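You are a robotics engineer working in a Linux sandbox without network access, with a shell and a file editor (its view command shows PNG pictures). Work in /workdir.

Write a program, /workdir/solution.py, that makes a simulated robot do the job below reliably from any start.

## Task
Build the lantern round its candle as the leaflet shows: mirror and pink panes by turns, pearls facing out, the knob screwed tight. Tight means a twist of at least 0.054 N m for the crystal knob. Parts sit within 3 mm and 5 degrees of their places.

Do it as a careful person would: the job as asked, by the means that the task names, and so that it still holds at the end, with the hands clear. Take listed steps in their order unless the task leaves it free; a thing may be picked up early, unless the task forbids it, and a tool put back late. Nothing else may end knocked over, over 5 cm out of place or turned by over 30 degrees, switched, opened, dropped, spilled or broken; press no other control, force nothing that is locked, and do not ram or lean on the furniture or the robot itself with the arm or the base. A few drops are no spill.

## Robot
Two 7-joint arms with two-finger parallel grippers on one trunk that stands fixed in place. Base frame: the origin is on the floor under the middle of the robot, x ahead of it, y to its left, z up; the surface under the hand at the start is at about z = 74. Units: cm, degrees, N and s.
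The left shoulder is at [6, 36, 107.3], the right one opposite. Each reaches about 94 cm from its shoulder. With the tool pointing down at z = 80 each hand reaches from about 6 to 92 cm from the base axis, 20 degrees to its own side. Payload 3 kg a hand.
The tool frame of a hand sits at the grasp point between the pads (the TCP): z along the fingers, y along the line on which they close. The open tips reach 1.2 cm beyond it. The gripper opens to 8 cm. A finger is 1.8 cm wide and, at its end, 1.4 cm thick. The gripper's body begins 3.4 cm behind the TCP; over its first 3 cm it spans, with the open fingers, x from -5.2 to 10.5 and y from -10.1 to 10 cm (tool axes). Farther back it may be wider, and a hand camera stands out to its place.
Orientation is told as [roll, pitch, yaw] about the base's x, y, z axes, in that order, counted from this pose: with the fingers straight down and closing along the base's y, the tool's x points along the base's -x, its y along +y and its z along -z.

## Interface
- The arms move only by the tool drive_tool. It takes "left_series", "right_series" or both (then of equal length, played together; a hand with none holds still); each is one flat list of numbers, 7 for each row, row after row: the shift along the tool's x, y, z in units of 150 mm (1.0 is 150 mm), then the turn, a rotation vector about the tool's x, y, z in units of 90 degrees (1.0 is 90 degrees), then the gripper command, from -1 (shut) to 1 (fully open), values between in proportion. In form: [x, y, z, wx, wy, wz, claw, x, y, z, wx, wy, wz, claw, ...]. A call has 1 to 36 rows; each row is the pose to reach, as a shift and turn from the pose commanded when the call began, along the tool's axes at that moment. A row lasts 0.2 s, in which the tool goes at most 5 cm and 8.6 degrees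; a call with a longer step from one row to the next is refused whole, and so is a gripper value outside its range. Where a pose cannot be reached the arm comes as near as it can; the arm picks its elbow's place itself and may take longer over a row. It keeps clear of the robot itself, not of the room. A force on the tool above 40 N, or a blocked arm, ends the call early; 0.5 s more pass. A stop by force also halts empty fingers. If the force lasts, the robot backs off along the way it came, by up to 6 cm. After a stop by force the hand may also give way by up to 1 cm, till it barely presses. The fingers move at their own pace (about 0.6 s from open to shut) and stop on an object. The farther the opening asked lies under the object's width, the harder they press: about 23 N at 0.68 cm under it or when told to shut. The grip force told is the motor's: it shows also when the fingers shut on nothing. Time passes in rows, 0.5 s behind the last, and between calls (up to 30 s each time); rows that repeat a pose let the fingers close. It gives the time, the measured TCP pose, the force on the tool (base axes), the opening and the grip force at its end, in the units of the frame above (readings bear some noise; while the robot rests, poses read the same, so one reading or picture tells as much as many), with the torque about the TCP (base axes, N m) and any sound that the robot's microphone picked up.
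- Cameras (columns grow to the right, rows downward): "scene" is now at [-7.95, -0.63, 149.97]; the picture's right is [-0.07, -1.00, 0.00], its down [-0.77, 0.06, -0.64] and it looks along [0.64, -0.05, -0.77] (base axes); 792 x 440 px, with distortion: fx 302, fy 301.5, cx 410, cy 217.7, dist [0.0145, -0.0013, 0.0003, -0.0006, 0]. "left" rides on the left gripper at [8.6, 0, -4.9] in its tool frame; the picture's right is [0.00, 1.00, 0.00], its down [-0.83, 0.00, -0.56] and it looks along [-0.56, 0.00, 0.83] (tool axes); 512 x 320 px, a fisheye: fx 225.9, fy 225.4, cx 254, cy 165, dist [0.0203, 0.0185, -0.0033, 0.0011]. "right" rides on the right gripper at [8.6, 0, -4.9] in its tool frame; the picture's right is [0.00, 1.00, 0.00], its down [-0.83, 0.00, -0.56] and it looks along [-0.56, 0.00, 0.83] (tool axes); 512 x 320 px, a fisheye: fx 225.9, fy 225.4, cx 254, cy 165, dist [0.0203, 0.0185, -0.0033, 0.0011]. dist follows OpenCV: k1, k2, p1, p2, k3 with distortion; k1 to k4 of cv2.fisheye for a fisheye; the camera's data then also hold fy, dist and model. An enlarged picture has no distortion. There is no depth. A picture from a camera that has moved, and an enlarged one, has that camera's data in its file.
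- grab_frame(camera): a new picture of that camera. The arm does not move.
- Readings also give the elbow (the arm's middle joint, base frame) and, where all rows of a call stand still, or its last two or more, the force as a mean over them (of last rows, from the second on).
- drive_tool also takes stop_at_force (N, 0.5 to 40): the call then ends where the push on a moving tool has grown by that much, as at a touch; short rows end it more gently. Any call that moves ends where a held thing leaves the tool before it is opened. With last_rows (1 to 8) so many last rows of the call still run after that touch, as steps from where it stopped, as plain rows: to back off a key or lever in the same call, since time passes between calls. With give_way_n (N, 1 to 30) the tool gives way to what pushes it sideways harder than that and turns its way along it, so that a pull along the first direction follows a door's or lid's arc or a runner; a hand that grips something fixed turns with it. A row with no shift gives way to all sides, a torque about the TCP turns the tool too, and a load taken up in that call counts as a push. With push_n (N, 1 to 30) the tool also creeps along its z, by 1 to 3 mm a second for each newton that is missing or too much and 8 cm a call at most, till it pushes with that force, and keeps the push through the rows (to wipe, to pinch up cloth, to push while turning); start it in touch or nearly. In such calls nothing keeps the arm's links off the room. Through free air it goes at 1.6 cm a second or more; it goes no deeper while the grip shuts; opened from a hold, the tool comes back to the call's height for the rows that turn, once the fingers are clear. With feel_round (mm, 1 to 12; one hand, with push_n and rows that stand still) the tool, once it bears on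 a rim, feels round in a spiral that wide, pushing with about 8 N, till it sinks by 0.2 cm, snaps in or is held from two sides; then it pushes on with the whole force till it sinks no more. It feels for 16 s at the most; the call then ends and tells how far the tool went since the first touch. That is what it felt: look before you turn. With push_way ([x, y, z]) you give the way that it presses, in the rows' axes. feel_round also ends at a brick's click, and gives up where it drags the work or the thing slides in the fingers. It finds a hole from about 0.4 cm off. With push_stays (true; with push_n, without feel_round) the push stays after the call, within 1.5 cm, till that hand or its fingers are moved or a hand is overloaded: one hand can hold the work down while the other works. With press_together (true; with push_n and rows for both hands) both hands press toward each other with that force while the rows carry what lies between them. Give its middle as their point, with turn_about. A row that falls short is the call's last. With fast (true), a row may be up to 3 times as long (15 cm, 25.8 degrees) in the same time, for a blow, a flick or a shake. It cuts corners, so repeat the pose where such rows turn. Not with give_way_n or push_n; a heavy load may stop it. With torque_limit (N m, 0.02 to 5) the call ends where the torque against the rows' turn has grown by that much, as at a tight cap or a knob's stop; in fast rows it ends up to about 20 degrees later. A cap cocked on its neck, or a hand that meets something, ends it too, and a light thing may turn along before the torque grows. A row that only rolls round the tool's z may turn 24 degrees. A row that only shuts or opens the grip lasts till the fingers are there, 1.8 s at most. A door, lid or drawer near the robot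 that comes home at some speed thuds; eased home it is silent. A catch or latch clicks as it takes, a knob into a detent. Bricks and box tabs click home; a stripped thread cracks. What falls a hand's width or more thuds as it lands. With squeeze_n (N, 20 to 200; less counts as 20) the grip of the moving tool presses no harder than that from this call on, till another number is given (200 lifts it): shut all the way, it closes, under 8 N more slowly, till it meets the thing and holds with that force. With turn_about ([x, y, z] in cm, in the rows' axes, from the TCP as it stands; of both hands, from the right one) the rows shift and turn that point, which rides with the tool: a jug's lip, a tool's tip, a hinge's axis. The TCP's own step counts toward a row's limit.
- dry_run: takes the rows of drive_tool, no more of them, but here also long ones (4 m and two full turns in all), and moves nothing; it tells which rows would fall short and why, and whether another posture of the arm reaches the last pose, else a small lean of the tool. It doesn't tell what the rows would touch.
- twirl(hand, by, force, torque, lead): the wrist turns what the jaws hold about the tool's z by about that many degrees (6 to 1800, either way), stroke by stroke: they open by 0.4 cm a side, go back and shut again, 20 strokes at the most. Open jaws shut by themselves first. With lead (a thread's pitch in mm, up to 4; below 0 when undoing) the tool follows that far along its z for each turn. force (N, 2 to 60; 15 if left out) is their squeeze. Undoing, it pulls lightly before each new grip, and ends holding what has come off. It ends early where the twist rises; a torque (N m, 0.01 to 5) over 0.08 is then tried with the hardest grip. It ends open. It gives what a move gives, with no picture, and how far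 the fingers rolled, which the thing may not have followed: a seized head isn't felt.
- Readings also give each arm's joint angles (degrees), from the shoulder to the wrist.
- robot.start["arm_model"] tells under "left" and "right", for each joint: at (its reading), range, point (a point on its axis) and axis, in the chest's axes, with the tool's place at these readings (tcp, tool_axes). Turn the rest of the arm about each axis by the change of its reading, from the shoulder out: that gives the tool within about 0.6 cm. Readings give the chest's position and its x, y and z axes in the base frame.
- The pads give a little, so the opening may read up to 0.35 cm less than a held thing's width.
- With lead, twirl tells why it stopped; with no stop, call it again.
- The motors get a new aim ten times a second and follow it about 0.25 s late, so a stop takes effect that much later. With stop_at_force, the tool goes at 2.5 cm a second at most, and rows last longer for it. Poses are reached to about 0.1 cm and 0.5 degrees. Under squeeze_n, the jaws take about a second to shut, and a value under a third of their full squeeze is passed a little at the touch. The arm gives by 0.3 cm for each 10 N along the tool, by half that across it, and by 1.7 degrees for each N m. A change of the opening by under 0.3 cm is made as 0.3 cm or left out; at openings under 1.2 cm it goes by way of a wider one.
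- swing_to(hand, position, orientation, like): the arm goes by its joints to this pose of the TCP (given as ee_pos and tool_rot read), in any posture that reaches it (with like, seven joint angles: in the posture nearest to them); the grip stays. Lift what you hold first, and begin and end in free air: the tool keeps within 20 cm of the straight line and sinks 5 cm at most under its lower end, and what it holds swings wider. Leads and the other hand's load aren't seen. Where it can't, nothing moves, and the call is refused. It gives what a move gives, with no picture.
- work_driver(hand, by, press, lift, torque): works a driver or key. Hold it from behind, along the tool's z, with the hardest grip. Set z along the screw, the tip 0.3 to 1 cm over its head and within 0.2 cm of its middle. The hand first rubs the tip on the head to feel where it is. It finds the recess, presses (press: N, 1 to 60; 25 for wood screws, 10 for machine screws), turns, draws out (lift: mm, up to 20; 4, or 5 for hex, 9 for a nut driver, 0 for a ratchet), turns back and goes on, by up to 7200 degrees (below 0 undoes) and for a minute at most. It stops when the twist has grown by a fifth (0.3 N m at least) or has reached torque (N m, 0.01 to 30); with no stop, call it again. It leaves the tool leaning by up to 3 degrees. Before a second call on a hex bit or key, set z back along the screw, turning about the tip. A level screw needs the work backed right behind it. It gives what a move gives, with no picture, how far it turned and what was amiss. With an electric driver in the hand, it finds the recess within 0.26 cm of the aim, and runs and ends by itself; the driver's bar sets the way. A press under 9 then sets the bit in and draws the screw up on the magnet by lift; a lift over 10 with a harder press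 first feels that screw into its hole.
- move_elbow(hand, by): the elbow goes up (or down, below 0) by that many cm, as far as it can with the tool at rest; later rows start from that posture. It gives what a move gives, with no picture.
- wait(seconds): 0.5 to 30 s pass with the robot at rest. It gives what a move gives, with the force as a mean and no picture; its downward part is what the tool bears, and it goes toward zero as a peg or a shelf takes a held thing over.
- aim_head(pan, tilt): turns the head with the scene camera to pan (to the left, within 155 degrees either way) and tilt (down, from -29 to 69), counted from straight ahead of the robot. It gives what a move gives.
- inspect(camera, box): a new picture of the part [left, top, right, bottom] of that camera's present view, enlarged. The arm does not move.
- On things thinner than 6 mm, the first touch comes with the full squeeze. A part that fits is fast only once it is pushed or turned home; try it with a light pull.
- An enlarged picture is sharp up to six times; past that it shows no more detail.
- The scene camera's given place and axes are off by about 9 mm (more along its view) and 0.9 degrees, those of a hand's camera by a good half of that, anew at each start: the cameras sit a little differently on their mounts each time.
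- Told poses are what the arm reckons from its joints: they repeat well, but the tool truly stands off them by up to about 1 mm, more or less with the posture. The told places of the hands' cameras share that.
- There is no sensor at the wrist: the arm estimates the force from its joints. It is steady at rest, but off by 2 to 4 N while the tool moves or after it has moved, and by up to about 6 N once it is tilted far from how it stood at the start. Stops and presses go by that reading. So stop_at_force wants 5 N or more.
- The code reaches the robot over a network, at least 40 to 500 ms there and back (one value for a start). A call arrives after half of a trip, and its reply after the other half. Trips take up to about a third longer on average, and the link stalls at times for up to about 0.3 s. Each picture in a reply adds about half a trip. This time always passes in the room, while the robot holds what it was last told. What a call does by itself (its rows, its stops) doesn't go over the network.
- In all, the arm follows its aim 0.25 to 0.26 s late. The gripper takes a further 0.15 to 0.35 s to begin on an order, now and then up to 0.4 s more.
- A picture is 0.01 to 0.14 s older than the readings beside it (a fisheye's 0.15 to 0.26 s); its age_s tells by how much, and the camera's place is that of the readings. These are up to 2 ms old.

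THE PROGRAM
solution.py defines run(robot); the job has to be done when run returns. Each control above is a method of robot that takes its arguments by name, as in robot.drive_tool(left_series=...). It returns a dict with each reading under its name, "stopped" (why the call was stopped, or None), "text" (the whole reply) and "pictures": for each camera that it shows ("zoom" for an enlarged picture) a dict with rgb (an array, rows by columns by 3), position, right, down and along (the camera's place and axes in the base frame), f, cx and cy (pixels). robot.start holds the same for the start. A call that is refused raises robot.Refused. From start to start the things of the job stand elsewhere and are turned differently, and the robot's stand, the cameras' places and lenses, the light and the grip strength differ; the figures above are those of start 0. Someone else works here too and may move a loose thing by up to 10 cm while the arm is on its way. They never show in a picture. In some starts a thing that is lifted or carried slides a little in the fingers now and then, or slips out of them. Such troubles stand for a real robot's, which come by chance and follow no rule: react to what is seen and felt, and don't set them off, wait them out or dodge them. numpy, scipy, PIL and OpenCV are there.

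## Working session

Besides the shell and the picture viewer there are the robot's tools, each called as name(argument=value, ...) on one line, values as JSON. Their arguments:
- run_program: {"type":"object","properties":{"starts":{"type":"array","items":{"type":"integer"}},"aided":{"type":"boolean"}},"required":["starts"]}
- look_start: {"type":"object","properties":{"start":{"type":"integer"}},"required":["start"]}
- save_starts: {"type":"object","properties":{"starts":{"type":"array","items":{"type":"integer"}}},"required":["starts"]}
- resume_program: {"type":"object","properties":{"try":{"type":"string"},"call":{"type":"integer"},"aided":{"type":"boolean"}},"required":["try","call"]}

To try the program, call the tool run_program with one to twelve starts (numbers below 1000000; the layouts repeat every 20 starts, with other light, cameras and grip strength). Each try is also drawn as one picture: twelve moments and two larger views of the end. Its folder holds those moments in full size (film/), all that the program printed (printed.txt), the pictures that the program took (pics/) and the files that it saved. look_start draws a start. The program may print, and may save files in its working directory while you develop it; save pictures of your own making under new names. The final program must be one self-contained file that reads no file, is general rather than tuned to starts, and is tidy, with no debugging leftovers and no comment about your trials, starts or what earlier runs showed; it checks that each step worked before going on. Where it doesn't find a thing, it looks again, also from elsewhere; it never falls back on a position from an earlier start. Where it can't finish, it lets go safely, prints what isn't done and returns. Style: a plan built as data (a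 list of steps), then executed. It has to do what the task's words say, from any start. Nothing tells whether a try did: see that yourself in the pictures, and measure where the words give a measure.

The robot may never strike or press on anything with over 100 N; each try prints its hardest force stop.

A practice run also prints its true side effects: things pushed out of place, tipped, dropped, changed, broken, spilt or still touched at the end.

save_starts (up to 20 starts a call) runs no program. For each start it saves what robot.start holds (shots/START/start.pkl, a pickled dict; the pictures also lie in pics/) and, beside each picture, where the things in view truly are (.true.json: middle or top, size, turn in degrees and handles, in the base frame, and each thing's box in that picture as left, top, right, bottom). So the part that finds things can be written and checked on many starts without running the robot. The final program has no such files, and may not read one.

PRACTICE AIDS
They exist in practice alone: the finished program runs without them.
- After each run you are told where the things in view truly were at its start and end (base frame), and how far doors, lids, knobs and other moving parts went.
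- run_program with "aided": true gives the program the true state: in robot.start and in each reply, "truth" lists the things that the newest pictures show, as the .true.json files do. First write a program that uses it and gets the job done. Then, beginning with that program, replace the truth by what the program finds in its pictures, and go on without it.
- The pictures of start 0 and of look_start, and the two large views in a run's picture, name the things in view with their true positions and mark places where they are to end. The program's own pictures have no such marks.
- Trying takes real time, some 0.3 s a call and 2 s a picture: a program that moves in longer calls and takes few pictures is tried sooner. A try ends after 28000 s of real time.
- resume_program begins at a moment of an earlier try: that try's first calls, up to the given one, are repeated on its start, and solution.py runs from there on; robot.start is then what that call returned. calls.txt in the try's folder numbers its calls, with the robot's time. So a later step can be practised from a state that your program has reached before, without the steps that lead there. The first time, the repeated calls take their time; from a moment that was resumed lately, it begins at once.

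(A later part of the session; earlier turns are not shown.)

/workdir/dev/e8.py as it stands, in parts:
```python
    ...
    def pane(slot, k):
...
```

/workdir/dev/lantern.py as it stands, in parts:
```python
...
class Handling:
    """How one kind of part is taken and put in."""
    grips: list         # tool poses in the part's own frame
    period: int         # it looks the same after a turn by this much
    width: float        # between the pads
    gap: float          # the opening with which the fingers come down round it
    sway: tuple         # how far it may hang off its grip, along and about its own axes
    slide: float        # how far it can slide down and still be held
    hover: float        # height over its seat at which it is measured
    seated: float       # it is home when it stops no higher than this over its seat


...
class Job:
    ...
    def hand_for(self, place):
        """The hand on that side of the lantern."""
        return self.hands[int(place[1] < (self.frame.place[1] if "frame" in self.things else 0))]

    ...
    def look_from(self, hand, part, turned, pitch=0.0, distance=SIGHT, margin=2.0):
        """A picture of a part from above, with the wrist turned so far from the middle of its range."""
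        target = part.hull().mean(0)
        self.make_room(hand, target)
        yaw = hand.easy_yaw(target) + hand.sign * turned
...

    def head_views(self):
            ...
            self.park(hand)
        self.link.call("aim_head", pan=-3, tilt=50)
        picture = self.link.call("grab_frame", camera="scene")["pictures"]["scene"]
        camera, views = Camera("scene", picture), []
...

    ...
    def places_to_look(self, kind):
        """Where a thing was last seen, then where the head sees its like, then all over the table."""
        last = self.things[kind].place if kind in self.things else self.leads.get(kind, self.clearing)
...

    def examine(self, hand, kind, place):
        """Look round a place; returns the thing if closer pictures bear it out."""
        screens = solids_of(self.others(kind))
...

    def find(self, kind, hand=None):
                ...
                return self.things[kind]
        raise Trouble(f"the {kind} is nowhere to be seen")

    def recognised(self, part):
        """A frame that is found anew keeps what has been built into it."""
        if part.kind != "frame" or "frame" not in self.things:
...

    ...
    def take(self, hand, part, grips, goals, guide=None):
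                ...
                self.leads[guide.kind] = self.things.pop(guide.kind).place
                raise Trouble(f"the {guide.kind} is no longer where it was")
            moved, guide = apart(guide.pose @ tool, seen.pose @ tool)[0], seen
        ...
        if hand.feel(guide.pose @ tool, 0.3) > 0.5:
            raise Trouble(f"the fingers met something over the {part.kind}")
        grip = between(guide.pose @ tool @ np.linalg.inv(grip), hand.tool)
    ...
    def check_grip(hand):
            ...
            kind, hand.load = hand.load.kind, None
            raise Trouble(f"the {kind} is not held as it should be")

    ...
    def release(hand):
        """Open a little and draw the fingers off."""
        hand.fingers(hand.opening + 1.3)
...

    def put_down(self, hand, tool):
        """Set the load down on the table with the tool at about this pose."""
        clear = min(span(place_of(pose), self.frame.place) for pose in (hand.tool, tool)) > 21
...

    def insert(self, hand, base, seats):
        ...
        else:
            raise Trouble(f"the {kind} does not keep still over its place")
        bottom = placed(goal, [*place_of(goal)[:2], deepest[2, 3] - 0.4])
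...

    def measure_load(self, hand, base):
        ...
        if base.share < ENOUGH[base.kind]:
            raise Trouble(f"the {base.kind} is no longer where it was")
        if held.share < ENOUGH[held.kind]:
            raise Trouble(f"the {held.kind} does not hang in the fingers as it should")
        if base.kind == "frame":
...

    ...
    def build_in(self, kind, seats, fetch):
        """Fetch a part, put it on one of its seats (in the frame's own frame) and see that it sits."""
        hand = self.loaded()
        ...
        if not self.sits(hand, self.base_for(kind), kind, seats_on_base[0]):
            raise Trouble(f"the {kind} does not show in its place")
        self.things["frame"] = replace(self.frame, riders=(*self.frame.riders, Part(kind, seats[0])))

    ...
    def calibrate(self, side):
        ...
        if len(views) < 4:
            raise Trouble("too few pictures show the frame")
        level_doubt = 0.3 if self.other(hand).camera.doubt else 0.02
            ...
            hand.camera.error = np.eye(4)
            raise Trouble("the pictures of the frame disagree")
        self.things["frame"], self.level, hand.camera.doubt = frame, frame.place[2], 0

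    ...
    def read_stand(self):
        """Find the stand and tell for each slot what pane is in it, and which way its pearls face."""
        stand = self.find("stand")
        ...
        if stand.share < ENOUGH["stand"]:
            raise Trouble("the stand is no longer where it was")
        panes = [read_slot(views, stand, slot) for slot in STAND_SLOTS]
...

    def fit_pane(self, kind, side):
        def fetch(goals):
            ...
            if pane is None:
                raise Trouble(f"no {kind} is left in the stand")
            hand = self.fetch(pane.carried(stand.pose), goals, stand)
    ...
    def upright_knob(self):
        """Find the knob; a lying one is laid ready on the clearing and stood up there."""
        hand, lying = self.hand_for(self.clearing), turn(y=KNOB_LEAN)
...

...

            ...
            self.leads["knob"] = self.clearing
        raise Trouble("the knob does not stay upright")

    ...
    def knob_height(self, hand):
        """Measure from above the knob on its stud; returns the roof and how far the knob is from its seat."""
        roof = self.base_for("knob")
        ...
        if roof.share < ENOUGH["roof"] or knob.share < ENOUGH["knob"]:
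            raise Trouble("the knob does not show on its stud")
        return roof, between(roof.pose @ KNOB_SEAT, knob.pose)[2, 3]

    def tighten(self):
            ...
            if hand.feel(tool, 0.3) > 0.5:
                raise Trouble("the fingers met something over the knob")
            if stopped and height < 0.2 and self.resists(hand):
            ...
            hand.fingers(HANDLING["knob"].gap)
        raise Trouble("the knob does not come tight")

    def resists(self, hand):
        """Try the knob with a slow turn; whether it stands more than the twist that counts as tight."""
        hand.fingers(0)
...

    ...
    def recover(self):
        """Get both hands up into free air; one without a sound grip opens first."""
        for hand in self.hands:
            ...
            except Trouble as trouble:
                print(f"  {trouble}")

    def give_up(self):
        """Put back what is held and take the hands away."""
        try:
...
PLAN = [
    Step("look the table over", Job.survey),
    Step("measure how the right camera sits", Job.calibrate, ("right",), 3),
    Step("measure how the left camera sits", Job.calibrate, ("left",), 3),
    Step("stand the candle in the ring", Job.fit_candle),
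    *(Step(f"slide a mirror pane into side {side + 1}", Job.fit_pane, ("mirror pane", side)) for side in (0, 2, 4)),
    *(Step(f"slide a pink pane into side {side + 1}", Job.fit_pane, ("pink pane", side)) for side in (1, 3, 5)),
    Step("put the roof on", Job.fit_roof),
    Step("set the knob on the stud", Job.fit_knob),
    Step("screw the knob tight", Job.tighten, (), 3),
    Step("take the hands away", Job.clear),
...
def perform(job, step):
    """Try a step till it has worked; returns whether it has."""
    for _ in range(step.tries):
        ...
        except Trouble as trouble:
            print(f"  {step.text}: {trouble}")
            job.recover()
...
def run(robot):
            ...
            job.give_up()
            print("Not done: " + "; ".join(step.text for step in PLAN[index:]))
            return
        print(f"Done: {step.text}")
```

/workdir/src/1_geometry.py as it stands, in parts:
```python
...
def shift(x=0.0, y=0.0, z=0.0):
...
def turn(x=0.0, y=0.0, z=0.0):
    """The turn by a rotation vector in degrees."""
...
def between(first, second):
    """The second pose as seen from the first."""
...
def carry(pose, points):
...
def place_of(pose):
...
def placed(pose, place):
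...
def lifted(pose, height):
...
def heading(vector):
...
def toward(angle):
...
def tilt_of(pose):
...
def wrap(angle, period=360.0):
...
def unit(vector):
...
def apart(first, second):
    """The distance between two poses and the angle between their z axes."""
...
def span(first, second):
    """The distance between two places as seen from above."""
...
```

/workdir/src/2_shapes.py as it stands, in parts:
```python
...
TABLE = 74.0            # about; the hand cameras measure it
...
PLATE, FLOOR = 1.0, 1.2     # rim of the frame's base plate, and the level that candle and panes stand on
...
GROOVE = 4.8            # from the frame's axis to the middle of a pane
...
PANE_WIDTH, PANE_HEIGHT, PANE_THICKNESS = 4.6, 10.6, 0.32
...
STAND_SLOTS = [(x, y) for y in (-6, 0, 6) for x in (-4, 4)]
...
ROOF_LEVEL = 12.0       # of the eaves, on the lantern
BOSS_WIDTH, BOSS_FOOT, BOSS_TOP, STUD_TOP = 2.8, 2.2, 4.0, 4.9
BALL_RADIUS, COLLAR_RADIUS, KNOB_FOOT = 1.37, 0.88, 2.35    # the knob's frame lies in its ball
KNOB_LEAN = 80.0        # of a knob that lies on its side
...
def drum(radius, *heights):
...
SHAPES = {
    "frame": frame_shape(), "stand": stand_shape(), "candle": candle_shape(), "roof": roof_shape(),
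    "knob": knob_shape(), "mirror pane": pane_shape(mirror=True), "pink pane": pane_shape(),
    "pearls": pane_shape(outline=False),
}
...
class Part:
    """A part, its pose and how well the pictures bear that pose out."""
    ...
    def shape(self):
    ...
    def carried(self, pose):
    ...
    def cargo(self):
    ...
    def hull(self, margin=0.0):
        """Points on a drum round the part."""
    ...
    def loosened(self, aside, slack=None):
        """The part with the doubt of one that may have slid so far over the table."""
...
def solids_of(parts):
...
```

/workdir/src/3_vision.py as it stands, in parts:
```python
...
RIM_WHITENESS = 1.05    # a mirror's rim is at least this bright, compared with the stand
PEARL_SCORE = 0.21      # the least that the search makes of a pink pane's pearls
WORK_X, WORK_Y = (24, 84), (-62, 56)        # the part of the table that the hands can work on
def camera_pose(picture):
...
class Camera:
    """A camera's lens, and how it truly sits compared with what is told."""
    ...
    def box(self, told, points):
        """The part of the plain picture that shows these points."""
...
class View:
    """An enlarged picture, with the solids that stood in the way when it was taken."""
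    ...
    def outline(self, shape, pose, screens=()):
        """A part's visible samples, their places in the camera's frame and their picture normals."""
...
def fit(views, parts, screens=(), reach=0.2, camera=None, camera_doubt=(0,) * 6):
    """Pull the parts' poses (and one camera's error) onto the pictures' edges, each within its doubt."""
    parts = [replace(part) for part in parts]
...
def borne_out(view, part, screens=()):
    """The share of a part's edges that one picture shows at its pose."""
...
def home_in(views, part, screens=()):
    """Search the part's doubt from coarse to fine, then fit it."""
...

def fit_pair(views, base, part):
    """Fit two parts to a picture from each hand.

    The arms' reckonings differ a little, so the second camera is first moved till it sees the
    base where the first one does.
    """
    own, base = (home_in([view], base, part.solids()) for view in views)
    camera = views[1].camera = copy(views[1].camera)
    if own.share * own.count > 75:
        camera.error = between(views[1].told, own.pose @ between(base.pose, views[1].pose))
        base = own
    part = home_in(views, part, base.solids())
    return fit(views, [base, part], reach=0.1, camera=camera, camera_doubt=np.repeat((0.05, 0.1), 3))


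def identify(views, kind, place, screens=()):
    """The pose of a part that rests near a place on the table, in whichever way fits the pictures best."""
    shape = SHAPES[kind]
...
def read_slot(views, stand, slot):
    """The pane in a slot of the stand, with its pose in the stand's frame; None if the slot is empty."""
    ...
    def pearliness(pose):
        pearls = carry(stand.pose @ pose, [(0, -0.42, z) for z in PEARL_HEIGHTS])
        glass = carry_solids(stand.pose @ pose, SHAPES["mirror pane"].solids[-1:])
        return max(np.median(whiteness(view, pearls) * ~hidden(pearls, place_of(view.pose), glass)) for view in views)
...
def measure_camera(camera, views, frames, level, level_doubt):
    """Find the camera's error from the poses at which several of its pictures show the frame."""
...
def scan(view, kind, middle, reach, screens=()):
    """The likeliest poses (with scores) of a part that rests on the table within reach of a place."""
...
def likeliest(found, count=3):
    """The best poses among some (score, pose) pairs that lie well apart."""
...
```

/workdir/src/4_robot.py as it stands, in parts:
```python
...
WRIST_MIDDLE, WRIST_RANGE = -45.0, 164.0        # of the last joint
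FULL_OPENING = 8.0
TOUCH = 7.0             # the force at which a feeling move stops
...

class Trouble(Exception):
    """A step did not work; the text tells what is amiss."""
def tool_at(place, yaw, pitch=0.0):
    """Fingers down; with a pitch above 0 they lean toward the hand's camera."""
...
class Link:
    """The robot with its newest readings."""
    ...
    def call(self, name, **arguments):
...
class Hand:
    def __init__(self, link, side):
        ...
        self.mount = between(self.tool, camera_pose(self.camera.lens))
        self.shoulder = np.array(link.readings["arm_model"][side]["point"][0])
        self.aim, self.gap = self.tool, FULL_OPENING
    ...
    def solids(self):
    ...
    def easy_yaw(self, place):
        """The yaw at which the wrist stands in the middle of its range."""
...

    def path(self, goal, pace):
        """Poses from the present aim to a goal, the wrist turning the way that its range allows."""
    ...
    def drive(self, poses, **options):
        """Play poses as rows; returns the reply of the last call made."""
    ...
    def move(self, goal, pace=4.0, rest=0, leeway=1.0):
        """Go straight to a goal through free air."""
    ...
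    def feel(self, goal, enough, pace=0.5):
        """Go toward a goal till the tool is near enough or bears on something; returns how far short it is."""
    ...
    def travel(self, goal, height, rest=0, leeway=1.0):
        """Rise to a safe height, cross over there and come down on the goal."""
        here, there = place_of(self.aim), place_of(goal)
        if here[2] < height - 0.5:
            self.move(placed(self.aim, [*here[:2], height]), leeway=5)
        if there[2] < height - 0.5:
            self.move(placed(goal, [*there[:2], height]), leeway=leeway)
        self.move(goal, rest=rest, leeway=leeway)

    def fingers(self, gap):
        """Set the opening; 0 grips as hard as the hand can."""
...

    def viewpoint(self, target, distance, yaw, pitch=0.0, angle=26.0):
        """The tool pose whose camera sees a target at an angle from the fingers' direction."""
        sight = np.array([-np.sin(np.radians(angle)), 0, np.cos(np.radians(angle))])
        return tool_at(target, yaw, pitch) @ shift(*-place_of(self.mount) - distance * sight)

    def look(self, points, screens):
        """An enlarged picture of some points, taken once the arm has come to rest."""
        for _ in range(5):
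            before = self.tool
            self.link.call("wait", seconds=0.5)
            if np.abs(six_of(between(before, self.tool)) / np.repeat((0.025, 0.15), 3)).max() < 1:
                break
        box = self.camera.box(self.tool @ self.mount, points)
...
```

View /workdir/m.png

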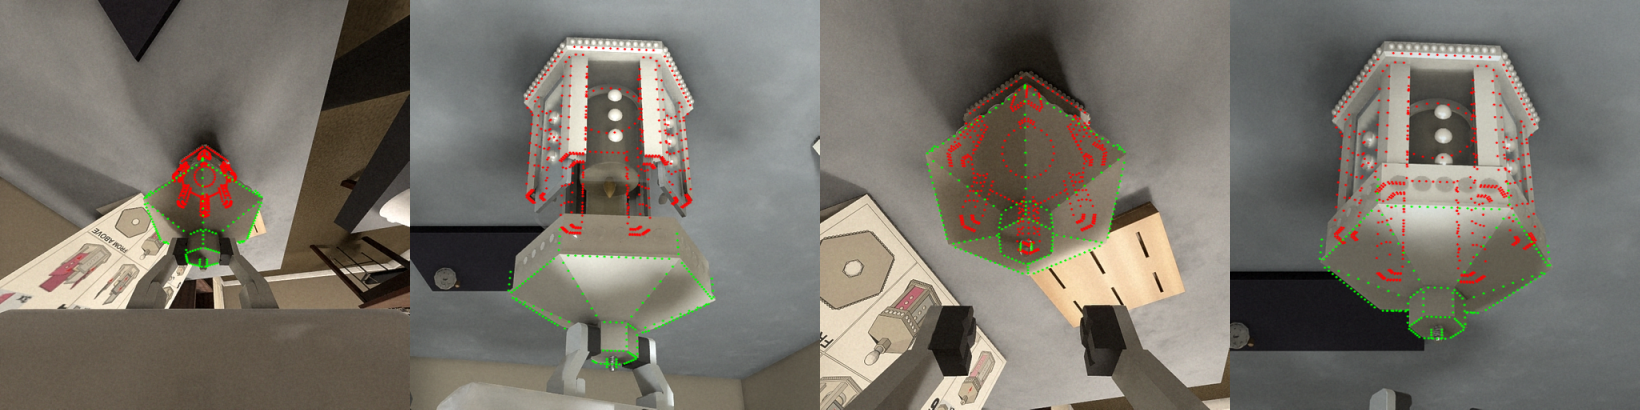

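```bash
cd /workdir && python3 - <<'E'
def sub(path, old, new, count=1):
    s=open(path).read(); assert s.count(old)>=1,(path,old[:60]); open(path,'w').write(s.replace(old,new,count))
def between_(path, a, b, new):
    s=open(path).read(); i=s.index(a); j=s.index(b,i) if b else len(s); open(path,'w').write(s[:i]+new+s[j:])
between_('src/3_vision.py','def fit_pair(','def identify','''def fit_pair(views, base, part):
    """Fit two parts to the pictures of one hand and, last in the list, a picture of the other.

    The arms' reckonings differ a little, so the other hand's camera is first moved till it sees
    the base where the first one does. If the part hides the base, the part serves for that.
    """
    covered = len(views[0].outline(base.shape, base.pose, part.solids())[0]) < 0.25 * len(base.shape.samples)
    anchor, rest = (part, base.loosened(0.2, (0, 0, 1))) if covered else (base, part)
    anchor, seen = (home_in(some, anchor, rest.solids()) for some in (views[:-1], views[-1:]))
    camera = views[-1].camera = copy(views[-1].camera)
    camera.error = between(views[-1].told, anchor.pose @ between(seen.pose, views[-1].pose))
    pair = [anchor, home_in(views, rest, anchor.solids())]
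    return fit(views, pair[::-1] if covered else pair, reach=0.1, camera=camera,
               camera_doubt=np.repeat((0.05, 0.1), 3))


''')

# ---- robot
between_('src/4_robot.py','FULL_OPENING = 8.0','class Trouble','''HAND_LENGTH, WRIST_OFFSET = 21.0, 8.8           # from the TCP back to the last joint, and on to the wrist
ARM_REACH = 70.3        # from the shoulder to the wrist
FULL_OPENING = 8.0
TOUCH = 7.0             # the force at which a feeling move stops
HAND_HULL = np.vstack([list(product((-5.2, 3), range(-10, 11, 5), (-3.4, -10))),
                       list(product((5.5, 8, 10.5), (-3, 0, 3), (-3.4, -8))), drum(8, -16, -23, -30)])


''')
sub('src/4_robot.py','''np.array(link.readings["arm_model"][side]["point"][0])''','''np.add(link.readings["chest position"], link.readings["arm_model"][side]["point"][0])''')
sub('src/4_robot.py','''    def path(self, goal, pace):''','''    def stretch(self, tool):
        """How far a pose lies beyond the arm's reach; below 0 within it."""
        x, y, z = carry(np.linalg.inv(tool), self.shoulder)
        return np.hypot(np.hypot(x, y) - WRIST_OFFSET, z + HAND_LENGTH) - ARM_REACH

    def path(self, goal, pace):''')
sub('src/4_robot.py','''        here, there = place_of(self.aim), place_of(goal)
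        if here[2] < height - 0.5:
            self.move(placed(self.aim, [*here[:2], height]), leeway=5)
        if there[2] < height - 0.5:
            self.move(placed(goal, [*there[:2], height]), leeway=leeway)
''','''        if self.aim[2, 3] < height - 0.5:
            self.move(lifted(self.aim, height), leeway=5)
        if goal[2, 3] < height - 0.5:
            self.move(lifted(goal, height), leeway=max(leeway, 2))
''')
between_('src/4_robot.py','    def viewpoint(','    def look(','''    def viewpoint(self, target, distance, yaw, pitch=0.0, angle=26.0):
        """The tool pose whose camera sees a target at an angle from the fingers' direction.

        Where that is out of reach, the pose leans about the target toward the shoulder.
        """
        sight = np.array([-np.sin(np.radians(angle)), 0, np.cos(np.radians(angle))])
        pose = tool_at(np.zeros(3), yaw, pitch) @ shift(*-place_of(self.mount) - distance * sight)
        axis = unit(np.cross(Z, self.shoulder - target))
        poses = [shift(*target) @ turn(*lean * axis) @ pose for lean in range(0, 25, 3)]
        return next((pose for pose in poses if self.stretch(pose) < -0.5), poses[-1])

''')
E
cat > src/5_job.py <<'E'
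# ------------------------------------------------------------------ the job

CRUISE = 24.0           # height over the table at which the fingers cross it
SIGHT = 35.0            # from a hand's camera to what it looks for
AROUND = 13.0           # how far round a place one look searches
KNOB_SEAT = shift(z=BOSS_TOP + KNOB_FOOT)       # on the roof, screwed down
THREAD, THREAD_PITCH = 0.6, 0.1                 # how far the knob screws down, in all and in one turn
TIGHT = 0.054           # N m
# Wrist turns (from the middle of its range, toward straight ahead) and pitches for measuring a camera.
CAMERA_POSES = [(90, -20), (45, 0), (0, -20), (0, 18), (-80, 10)]
# The share of its edges that has to show before a thing counts as seen.
ENOUGH = {"frame": 0.55, "stand": 0.62, "candle": 0.58, "roof": 0.58, "knob": 0.55, "mirror pane": 0.55,
          "pink pane": 0.45}


@dataclass(frozen=True)
class Handling:
    """How one kind of part is taken and put in."""
    grips: list         # tool poses in the part's own frame
    period: int         # it looks the same after a turn by this much
    width: float        # between the pads
    gap: float          # the opening with which the fingers come down round it
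    sway: tuple         # how far it may hang off its grip, along and about its own axes
    slide: float        # how far it can slide down and still be held
    hover: float        # height over its seat at which it is measured
    seated: float       # it is home when it stops no higher than this over its seat


PANE = Handling([tool_at((0, 0, 3.7), yaw, pitch) for yaw, pitch in product((0, 180), (0, 14, -14))],
                360, 0.3, 2.5, (0.3, 0.1, 0.3, 1, 3, 1), 2.8, 13.5, 0.5)
HANDLING = {
    "candle": Handling([tool_at((0, 0, 6.05), 0)], 15, 4.45, 6.5, (0.3, 0.15, 0.3, 1, 3, 0), 2.2, 13.0, 0.25),
    "mirror pane": PANE, "pink pane": PANE,
    "roof": Handling([tool_at((0, 0, 3.55), 0)], 60, 2.8, 5.0, (0.4, 0.15, 0.3, 2, 6, 2), 1.2, 9.0, 0.3),
    "knob": Handling([tool_at((0, 0, 0.1), 0)], 15, 2.7, 4.6, (0.3, 0.15, 0.3, 4, 4, 0), 0.8, 2.2, 0.2),
}
# A lying knob is gripped high to be moved, and aslant to be stood up; both in a level frame at its ball.
HIGH_GRIPS = [tool_at((0, 0, 0.75), yaw) for yaw in (0, 180)]
SLANT_GRIP = tool_at((0, 0, 0), 180, -22) @ shift(z=-0.45)
STOOD_LEAN = 6.0        # the knob is let go leaning this much, so that the palm stays off the table


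class Job:
    def __init__(self, robot):
        self.link = Link(robot)
        self.hands = [Hand(self.link, side) for side in ("left", "right")]
        self.level = TABLE
        self.things = {}        # kind -> the part on the table, as a hand's camera last saw it
        self.leads = {}         # kind -> the place to look first for a part that is not among them
        self.clearing = None    # the place that the candle has left free
        self.fitter = None      # the hand that has lowered a part which is not yet known to sit

    # ---- keeping track

    @property
    def frame(self):
        return self.things["frame"]

    @property
    def cruise(self):
        return self.level + CRUISE

    def other(self, hand):
        return self.hands[hand is self.hands[0]]

    def loaded(self):
        return next((hand for hand in self.hands if hand.load), None)

    def hand_for(self, place):
        """The hand on that side of the lantern."""
        return self.hands[int(place[1] < (self.frame.place[1] if "frame" in self.things else 0))]

    def others(self, kind):
        return [part for part in self.things.values() if part.kind != kind]

    def forget(self, kind):
        if kind in self.things:
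            self.leads[kind] = self.things.pop(kind).place

    def effort(self, hand, tool, near):
        """What speaks against a tool pose: the arm stretched, the wrist far turned, the hand near some parts."""
        strain = hand.strain(tool)
        stretch = max(hand.stretch(tool), hand.stretch(lifted(tool, self.cruise)))
        room = min(part.room(carry(tool, HAND_HULL)) for part in near)
        return (100 * max(0, stretch + 2) ** 2 + strain ** 2 / 100 + 6 * max(0, 8 - room) ** 2
                + 3000 * (strain > WRIST_RANGE - 10 or room < 0.2))

    # ---- looking

    def park(self, hand):
        if not hand.load:
            hand.gap = FULL_OPENING
        hand.travel(tool_at((42, hand.sign * 50, self.level + 34), 0), self.cruise, leeway=5)

    def make_room(self, hand, place, within=34):
        if span(place_of(self.other(hand).tool), place) < within:
            self.park(self.other(hand))

    def look(self, hand, points):
        return hand.look(points, [solid for each in self.hands for solid in each.solids()])

    def look_from(self, hand, part, turned, pitch=0.0, distance=SIGHT, margin=2.0):
        """A picture of a part from above, with the wrist turned so far from the middle of its range."""
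        target = part.hull().mean(0)
        self.make_room(hand, target)
        yaw = hand.easy_yaw(target) + hand.sign * turned
        hand.gap = FULL_OPENING
        hand.travel(hand.viewpoint(target, distance, yaw, pitch), self.cruise - 1, rest=1, leeway=5)
        return self.look(hand, part.hull(margin))

    def sightings(self, kinds):
        """For each kind, the places where the head's camera sees its like, the best first."""
        for hand in self.hands:
            self.park(hand)
        self.link.call("aim_head", pan=-3, tilt=50)
        picture = self.link.call("grab_frame", camera="scene")["pictures"]["scene"]
        camera, found = Camera("scene", picture), {kind: [] for kind in kinds}
        for y in np.linspace(*WORK_Y, 7)[1::2]:
            tile = list(product(WORK_X, (y - 32, y + 32), (self.level, self.level + 12)))
            reply = self.link.call("inspect", camera="scene", box=camera.box(camera_pose(picture), tile))
            view, middle = View(reply["pictures"]["zoom"], camera), np.array([np.mean(WORK_X), y, self.level])
            for kind in kinds:
                found[kind] += scan(view, kind, middle, (30, 21), solids_of(self.others(kind)))
        return {kind: [place_of(pose) for pose in likeliest(found[kind])] for kind in kinds}

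    def places_to_look(self, kind):
        """Where a thing was last seen, then where the head sees its like, then all over the table."""
        yield self.things[kind].place if kind in self.things else self.leads[kind]
        yield from self.sightings([kind])[kind]
        yield from product((38, 62), range(-44, 45, 22))

    def examine(self, hand, kind, place):
        """Look round a place; returns the thing if closer pictures bear it out."""
        screens, middle = solids_of(self.others(kind)), np.array([*place[:2], self.level])
        wide = self.look_from(hand, Part(kind, shift(*middle) @ SHAPES[kind].rests[0]), 70, margin=AROUND)
        for pose in likeliest(scan(wide, kind, middle, AROUND, screens), 2):
            guess = Part(kind, pose)
            if all(span(guess.place, part.place) > 0.7 * part.shape.radius for part in self.others(kind)):
                views = [self.look_from(hand, guess, turned) for turned in ([70] if hand.camera.doubt else [70, -10])]
                part = identify(views, kind, (*guess.place[:2], self.level), screens)
                if part.share >= ENOUGH[kind]:
                    return part
        return None

    def find(self, kind, hand=None):
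        for place in self.places_to_look(kind):
            free = self.other(self.loaded()) if self.loaded() else self.hand_for(place)
            part = self.examine(hand or free, kind, place)
            if part:
                self.things[kind] = self.recognised(part)
                return self.things[kind]
        raise Trouble(f"the {kind} is nowhere to be seen")

    def recognised(self, part):
        """A frame that is found anew keeps what has been built into it."""
        if part.kind != "frame" or "frame" not in self.things:
            return part
        pose = min((part.pose @ turn(z=yaw) for yaw in range(0, 360, 60)),
                   key=lambda pose: abs(heading(between(self.frame.pose, pose)[:, 0])))
        return replace(part, pose=pose, riders=self.frame.riders)

    def watch(self, hand, seat):
        """Put a hand beside the lantern, where its camera sees the face of a part on that seat."""
        face = (self.frame.pose @ seat)[:3, 1] * (span(place_of(seat), 0) > 1)
        yaw = max(-hand.sign * np.arange(45, 106, 15),
                  key=lambda yaw: abs(face @ toward(yaw)) - 0.005 * abs(abs(yaw) - 75))
        pose = hand.viewpoint(self.frame.place + 12 * Z, 41, yaw, -26, 34)
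        if apart(pose, hand.tool)[0] > 1.5:
            hand.gap = FULL_OPENING
            hand.travel(pose, self.cruise, rest=1, leeway=5)

    def measure(self, hand, base, part):
        """Fit a part and what it goes on to pictures from both hands."""
        under = base.hull(1) if base.kind == "frame" else carry(base.pose, drum(6, 0, 5))
        lower = np.minimum(part.hull(0.5), (np.inf, np.inf, hand.tool[2, 3] - 1))
        views = [self.look(hand, under), self.look(hand, lower), self.look(self.other(hand), np.r_[under, part.hull(1)])]
        if hand.load:
            part = replace(part, pose=hand.tool @ hand.load.pose)
        return fit_pair(views, base.loosened(0.8, (0.1, 0 if base.kind == "frame" else 2, 5)), part)

    # ---- taking and putting

    def choose(self, parts, grips, goals):
        """The easiest hand, part and grip for taking one of some parts to one of some poses.

        Returns them with the part turned, by its symmetry, to suit the grip.
        """
        about = [rider for thing in self.others("stand") for rider in (thing, *thing.cargo())]
        about += self.things["stand"].cargo() if "stand" in self.things else []

        def cost(hand, part, grip):
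            near = [thing for thing in about if apart(thing.pose, part.pose)[0] > 1]
            aslant = 15 * (180 - tilt_of(grip)) * (len(grips) > 2)
            return (self.effort(hand, part.pose @ grip, near) + min(self.effort(hand, goal @ grip, near) for goal in goals)
                    + aslant + 400 * (hand is not self.hand_for(part.place))
                    - 5 * span(part.place, self.other(hand).shoulder))

        turned = [replace(part, pose=part.pose @ turn(z=yaw)) for part in parts
                  for yaw in range(0, 360, HANDLING[part.kind].period if tilt_of(part.pose) < 45 else 360)]
        return min(product(self.hands, turned, grips), key=lambda option: cost(*option))

    def take(self, parts, goals, grips=None, guide=None):
        """Grip one of some like parts and lift it; returns the hand.

        The guide is the thing on the table by which the last correction is made: the part or its stand.
        """
        way = HANDLING[parts[0].kind]
        hand, part, grip = self.choose(parts, grips or way.grips, goals)
        guide = guide or part
        tool = between(guide.pose, part.pose @ grip)
        self.make_room(hand, part.place)
        hand.travel(lifted(part.pose @ grip, self.cruise), self.cruise, leeway=2)
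        hand.gap = way.gap
        self.forget(guide.kind)
        for _ in range(3):
            hand.move(shift(z=4.5) @ guide.pose @ tool, rest=1)
            slack = (0, guide.shape.slack[1] / 4, guide.shape.slack[2])
            seen = home_in([self.look(hand, guide.hull(2))], guide.loosened(1.5, slack),
                           solids_of(self.others(guide.kind)))
            if seen.share < ENOUGH[guide.kind]:
                raise Trouble(f"the {guide.kind} is no longer where it was")
            moved, guide = apart(guide.pose @ tool, seen.pose @ tool)[0], seen
            if moved < 0.4:
                break
        hand.move(shift(z=3.5) @ guide.pose @ tool, pace=1)
        if hand.feel(guide.pose @ tool, 0.3) > 0.5:
            raise Trouble(f"the fingers met something over the {part.kind}")
        hand.fingers(0)
        hand.source = hand.tool
        hand.load = Part(part.kind, between(hand.source, guide.pose @ tool @ np.linalg.inv(grip)))
        self.check_grip(hand)
        hand.move(shift(z=3) @ hand.aim, pace=1.5)
        self.check_grip(hand)
        if guide.riders:
            left = [rider for rider in guide.riders if span(place_of(rider.pose), place_of(tool)) > 1]
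            self.things[guide.kind] = replace(guide, riders=tuple(left))
        return hand

    @staticmethod
    def check_grip(hand):
        width = HANDLING[hand.load.kind].width
        if not max(0.1, width - 0.35) < hand.opening < width + 0.3:
            kind, hand.load = hand.load.kind, None
            raise Trouble(f"the {kind} is not held as it should be")

    @staticmethod
    def release(hand):
        """Open a little and draw the fingers off."""
        hand.fingers(hand.opening + 1.3)
        hand.load = None
        hand.move(hand.aim @ shift(z=-3.5), pace=1.5)

    def put_down(self, hand, tool):
        """Set the load down on the table with the tool at about this pose."""
        clear = min(span(place_of(pose), self.frame.place) for pose in (hand.tool, tool)) > 21
        low = clear and hand.load.kind == "knob"
        hand.travel(shift(z=3) @ tool, tool[2, 3] + 5 if low else self.cruise)
        hand.feel(shift(z=-0.3) @ tool, 0.5, pace=0.3)
        self.release(hand)

    def base_for(self, kind):
        return next(part for part in self.frame.cargo() if part.kind == "roof") if kind == "knob" else self.frame

    def measure_load(self, hand, base):
        way, load = HANDLING[hand.load.kind], hand.load
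        hand.load = replace(load, pose=load.pose @ shift(z=-way.slide / 2))
        doubt = np.add(way.sway, (0, 0, way.slide / 2, 0, 0, 0))
        try:
            base, held = self.measure(hand, base, replace(hand.load.carried(hand.tool), doubt=doubt))
        finally:
            hand.load = load
        if base.share < ENOUGH[base.kind]:
            self.things["frame"] = replace(self.frame, share=0)
            raise Trouble(f"the {base.kind} is no longer where it was")
        if held.share < ENOUGH[held.kind]:
            raise Trouble(f"the {held.kind} does not hang in the fingers as it should")
        if base.kind == "frame":
            self.things["frame"] = base
        return base, held

    def insert(self, hand, seats):
        """Measure the load over one of its seats, lower it there and let go."""
        kind, way, gripped = hand.load.kind, HANDLING[hand.load.kind], np.linalg.inv(hand.load.pose)
        base = self.base_for(kind)
        deepest = min((self.frame.pose @ seat @ gripped for seat in seats), key=hand.strain)
        seat = between(base.pose, deepest @ hand.load.pose)
        self.make_room(hand, base.place, within=21)
        hand.travel(shift(z=way.hover) @ deepest, self.cruise, rest=1)
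        self.check_grip(hand)
        self.watch(self.other(hand), seats[0])
        for _ in range(4):
            self.check_grip(hand)
            base, held = self.measure_load(hand, base)
            goal = base.pose @ seat @ between(held.pose, hand.tool)
            over = lifted(goal, hand.tool[2, 3])
            off, lean = apart(over, hand.tool)
            hand.move(over, pace=1, rest=1)
            if off < 0.35 and lean < 2:
                break
        else:
            raise Trouble(f"the {kind} does not keep still over its place")
        self.fitter = hand
        beyond = max(0, goal[2, 3] - deepest[2, 3]) + 0.4
        high = hand.feel(shift(z=-beyond) @ goal, beyond + way.seated, pace=0.3 if kind == "knob" else 0.5) - beyond
        self.check_grip(hand)
        if high > way.seated:
            raise Trouble(f"the {kind} stuck {high:.1f} cm over its place")
        self.release(hand)

    def sits(self, kind, seat):
        """Whether the cameras show a part on its seat."""
        hand, pose = self.fitter, self.frame.pose @ seat
        hand.move(lifted(hand.aim, max(pose[2, 3] + SHAPES[kind].high + 7, self.cruise - 2)), rest=1)
        base = self.base_for(kind)
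        seen, part = self.measure(hand, base, Part(kind, pose, (0.3, 0.3, 0.8, 2, 2, 0)))
        off, lean = apart(between(seen.pose, part.pose), between(base.pose, pose))
        return part.share >= ENOUGH[kind] and off < 0.3 and lean < 5

    def build_in(self, kind, seats, fetch):
        """Fetch a part, put it on one of its seats (in the frame's own frame) and see that it sits."""
        if self.frame.share == 0:
            self.find("frame")
        if self.loaded() or not (self.fitter and self.sits(kind, seats[0])):
            self.fitter = None
            self.insert(self.loaded() or fetch([self.frame.pose @ seat for seat in seats]), seats)
            if not self.sits(kind, seats[0]):
                raise Trouble(f"the {kind} does not show in its place")
        self.things["frame"] = replace(self.frame, riders=(*self.frame.riders, Part(kind, seats[0])))
        self.fitter = None

    # ---- the steps

    def survey(self):
        for kind, places in self.sightings(("frame", "stand", "candle", "roof")).items():
            self.leads[kind] = places[0]

    def calibrate(self, side):
        hand = next(hand for hand in self.hands if hand.side == side)
        frame, views, frames = self.find("frame", hand), [], []
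        for turned, pitch in CAMERA_POSES:
            view = self.look_from(hand, frame, turned, pitch, distance=29, margin=3)
            seen = home_in([view], frame.loosened(0.5, (0.5, 2, 3)))
            if seen.share >= ENOUGH["frame"]:
                views, frames = views + [view], frames + [seen]
        if len(views) < 4:
            raise Trouble("too few pictures show the frame")
        level_doubt = 0.3 if self.other(hand).camera.doubt else 0.02
        frame = measure_camera(hand.camera, views, frames, self.level, level_doubt)
        if min(borne_out(view, frame) for view in views) < ENOUGH["frame"] - 0.1:
            hand.camera.error = np.eye(4)
            raise Trouble("the pictures of the frame disagree")
        self.things["frame"], self.level, hand.camera.doubt = frame, frame.place[2], 0

    def fit_candle(self):
        def fetch(goals):
            candle = self.find("candle")
            if self.clearing is None:
                self.clearing = self.leads["knob"] = candle.place
            return self.take([candle], goals)
        self.build_in("candle", [shift(z=FLOOR) @ turn(z=yaw) for yaw in range(0, 360, 60)], fetch)

    def read_stand(self):
        """Find the stand and tell for each slot what pane is in it, and which way its pearls face."""
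        stand = self.find("stand")
        self.forget("stand")
        hand = self.hand_for(stand.place)
        along = wrap(heading(stand.pose[:, 0]) - hand.easy_yaw(stand.place), 180) * hand.sign
        views = [self.look_from(hand, stand, along + turned, distance=33) for turned in (-35, 0, 35)]
        stand = home_in(views, stand.loosened(0.4))
        if stand.share < ENOUGH["stand"]:
            raise Trouble("the stand is no longer where it was")
        panes = [read_slot(views, stand, slot) for slot in STAND_SLOTS]
        self.things["stand"] = replace(stand, riders=tuple(pane for pane in panes if pane))

    def fit_pane(self, kind, sides):
        """Fill the empty one of some sides that is farthest from the arm by the stand."""
        def panes():
            return [pane for pane in self.things["stand"].cargo() if pane.kind == kind] if "stand" in self.things else []

        def fetch(goals):
            if not panes():
                self.read_stand()
            if not panes():
                raise Trouble(f"no {kind} is left in the stand")
            return self.take(panes(), goals, guide=self.things["stand"])

        seats = [turn(z=30 + 60 * side) @ shift(GROOVE, 0, FLOOR + PANE_HEIGHT / 2) @ turn(z=90) for side in sides]
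        empty = [seat for seat in seats if all(apart(seat, rider.pose)[0] > 1 for rider in self.frame.riders)]
        shoulder = self.hand_for(self.leads["stand"]).shoulder
        self.seat = self.seat if any(np.allclose(self.seat, seat) for seat in empty) else max(
            empty, key=lambda seat: span(place_of(self.frame.pose @ seat), shoulder))
        self.build_in(kind, [self.seat], fetch)

    def fit_roof(self):
        seats = [shift(z=ROOF_LEVEL) @ turn(z=yaw) for yaw in range(0, 360, 60)]
        self.build_in("roof", seats, lambda goals: self.take([self.find("roof")], goals))

    def upright_knob(self):
        """Find the knob; a lying one is laid ready on the clearing and stood up there."""
        hand, lying = self.hand_for(self.clearing), turn(y=KNOB_LEAN)
        standing = turn(y=STOOD_LEAN - KNOB_LEAN) @ SLANT_GRIP

        def stood(yaw):
            return shift(*self.clearing + (KNOB_FOOT + 0.05) * Z) @ turn(z=yaw) @ standing

        ball, near = self.clearing + 1.3 * Z, self.others("knob")
        best = min(range(0, 360, 10), key=lambda yaw: self.effort(hand, stood(yaw), near)
                   + self.effort(hand, shift(*ball) @ turn(z=yaw) @ SLANT_GRIP, near))
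        ready = shift(*ball) @ turn(z=best) @ lying
        for _ in range(5):
            knob = self.find("knob")
            if tilt_of(knob.pose) < 45:
                return knob
            off, turned = apart(knob.pose, ready)
            if off < 2 and turned < 30:
                hand = self.take([knob], [knob.pose], [between(lying, SLANT_GRIP)])
                self.put_down(hand, stood(heading(knob.pose[:, 2])))
            else:
                hand = self.take([knob], [ready], [between(lying, grip) for grip in HIGH_GRIPS])
                self.put_down(hand, ready @ np.linalg.inv(hand.load.pose))
            self.leads["knob"] = self.clearing
        raise Trouble("the knob does not stay upright")

    def fit_knob(self):
        seats = [shift(z=ROOF_LEVEL + THREAD) @ KNOB_SEAT @ turn(z=yaw) for yaw in range(0, 360, 30)]
        self.build_in("knob", seats, lambda goals: self.take([self.upright_knob()], goals))

    def knob_height(self, hand):
        """Measure from above the knob on its stud; returns the roof and how far the knob is from its seat."""
        roof = self.base_for("knob")
        place = carry(roof.pose, place_of(KNOB_SEAT))
        hand.travel(tool_at(place + 4.5 * Z, hand.easy_yaw(place)), self.cruise - 1.5, rest=1)
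        halfway = Part("knob", roof.pose @ KNOB_SEAT @ shift(z=THREAD / 2), (0.2, 0.2, 0.7, 3, 3, 0))
        roof, knob = self.measure(hand, roof, halfway)
        if roof.share < ENOUGH["roof"] or knob.share < ENOUGH["knob"]:
            raise Trouble("the knob does not show on its stud")
        return roof, between(roof.pose @ KNOB_SEAT, knob.pose)[2, 3]

    def tighten(self):
        hand = min(self.hands, key=lambda hand: span(place_of(hand.tool), self.frame.place))
        hand.gap, stopped = HANDLING["knob"].gap, False
        for _ in range(8):
            roof, height = self.knob_height(hand)
            tool = placed(hand.aim, carry(roof.pose @ KNOB_SEAT, (0, 0, height + 0.1)))
            if hand.feel(tool, 0.3) > 0.5:
                raise Trouble("the fingers met something over the knob")
            if stopped and height < 0.2 and self.resists(hand):
                return
            reply = self.link.call("twirl", hand=hand.side, by=1200, force=15, torque=1.3 * TIGHT,
                                   lead=10 * THREAD_PITCH)
            hand.aim, stopped = hand.tool, bool(reply["stopped"])
            hand.fingers(HANDLING["knob"].gap)
        raise Trouble("the knob does not come tight")

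    @staticmethod
    def resists(hand):
        """Try the knob with a slow turn; whether it stands more than the twist that counts as tight."""
        hand.fingers(0)
        held = hand.opening > HANDLING["knob"].width - 0.5
        reply = hand.drive([hand.aim @ turn(z=angle) for angle in np.arange(0.5, 12, 0.5)], torque_limit=1.6 * TIGHT)
        hand.fingers(HANDLING["knob"].gap)
        return held and "torque" in (reply["stopped"] or "")

    def clear(self):
        for hand in self.hands:
            self.park(hand)

    # ---- when a step fails

    def recover(self):
        """Get both hands up into free air; one without a sound grip opens first."""
        for hand in self.hands:
            hand.aim = hand.tool
            try:
                if hand.load:
                    self.check_grip(hand)
            except Trouble as trouble:
                print(f"  {trouble}")
            try:
                if not hand.load and hand.gap == 0:
                    hand.fingers(hand.opening + 1.4)
                if hand.aim[2, 3] < self.cruise - 3:
                    hand.move(lifted(hand.aim, self.cruise), pace=2, leeway=5)
            except Trouble as trouble:
                print(f"  {trouble}")

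    def give_up(self):
        """Put back what is held and take the hands away."""
        try:
            if self.loaded():
                self.put_down(self.loaded(), self.loaded().source)
            self.clear()
        except Trouble as trouble:
            print(f"  {trouble}")


@dataclass(frozen=True)
class Step:
    text: str
    action: object
    arguments: tuple = ()
    tries: int = 5


PLAN = [
    Step("look the table over", Job.survey),
    Step("measure how the right camera sits", Job.calibrate, ("right",), 3),
    Step("measure how the left camera sits", Job.calibrate, ("left",), 3),
    Step("stand the candle in the ring", Job.fit_candle),
    *(Step(f"slide mirror pane {number} in", Job.fit_pane, ("mirror pane", (0, 2, 4))) for number in (1, 2, 3)),
    *(Step(f"slide pink pane {number} in", Job.fit_pane, ("pink pane", (1, 3, 5))) for number in (1, 2, 3)),
    Step("put the roof on", Job.fit_roof),
    Step("set the knob on the stud", Job.fit_knob),
    Step("screw the knob tight", Job.tighten, (), 3),
    Step("take the hands away", Job.clear),
]


def perform(job, step):
    """Try a step till it has worked; returns whether it has."""
    for _ in range(step.tries):
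        try:
            step.action(job, *step.arguments)
            return True
        except Trouble as trouble:
            print(f"  {step.text}: {trouble}")
            job.recover()
    return False


def run(robot):
    job = Job(robot)
    for index, step in enumerate(PLAN):
        if not perform(job, step):
            job.give_up()
            print("Not done: " + "; ".join(step.text for step in PLAN[index:]))
            return
        print(f"Done: {step.text}")
E
```

```text
(no output)
```

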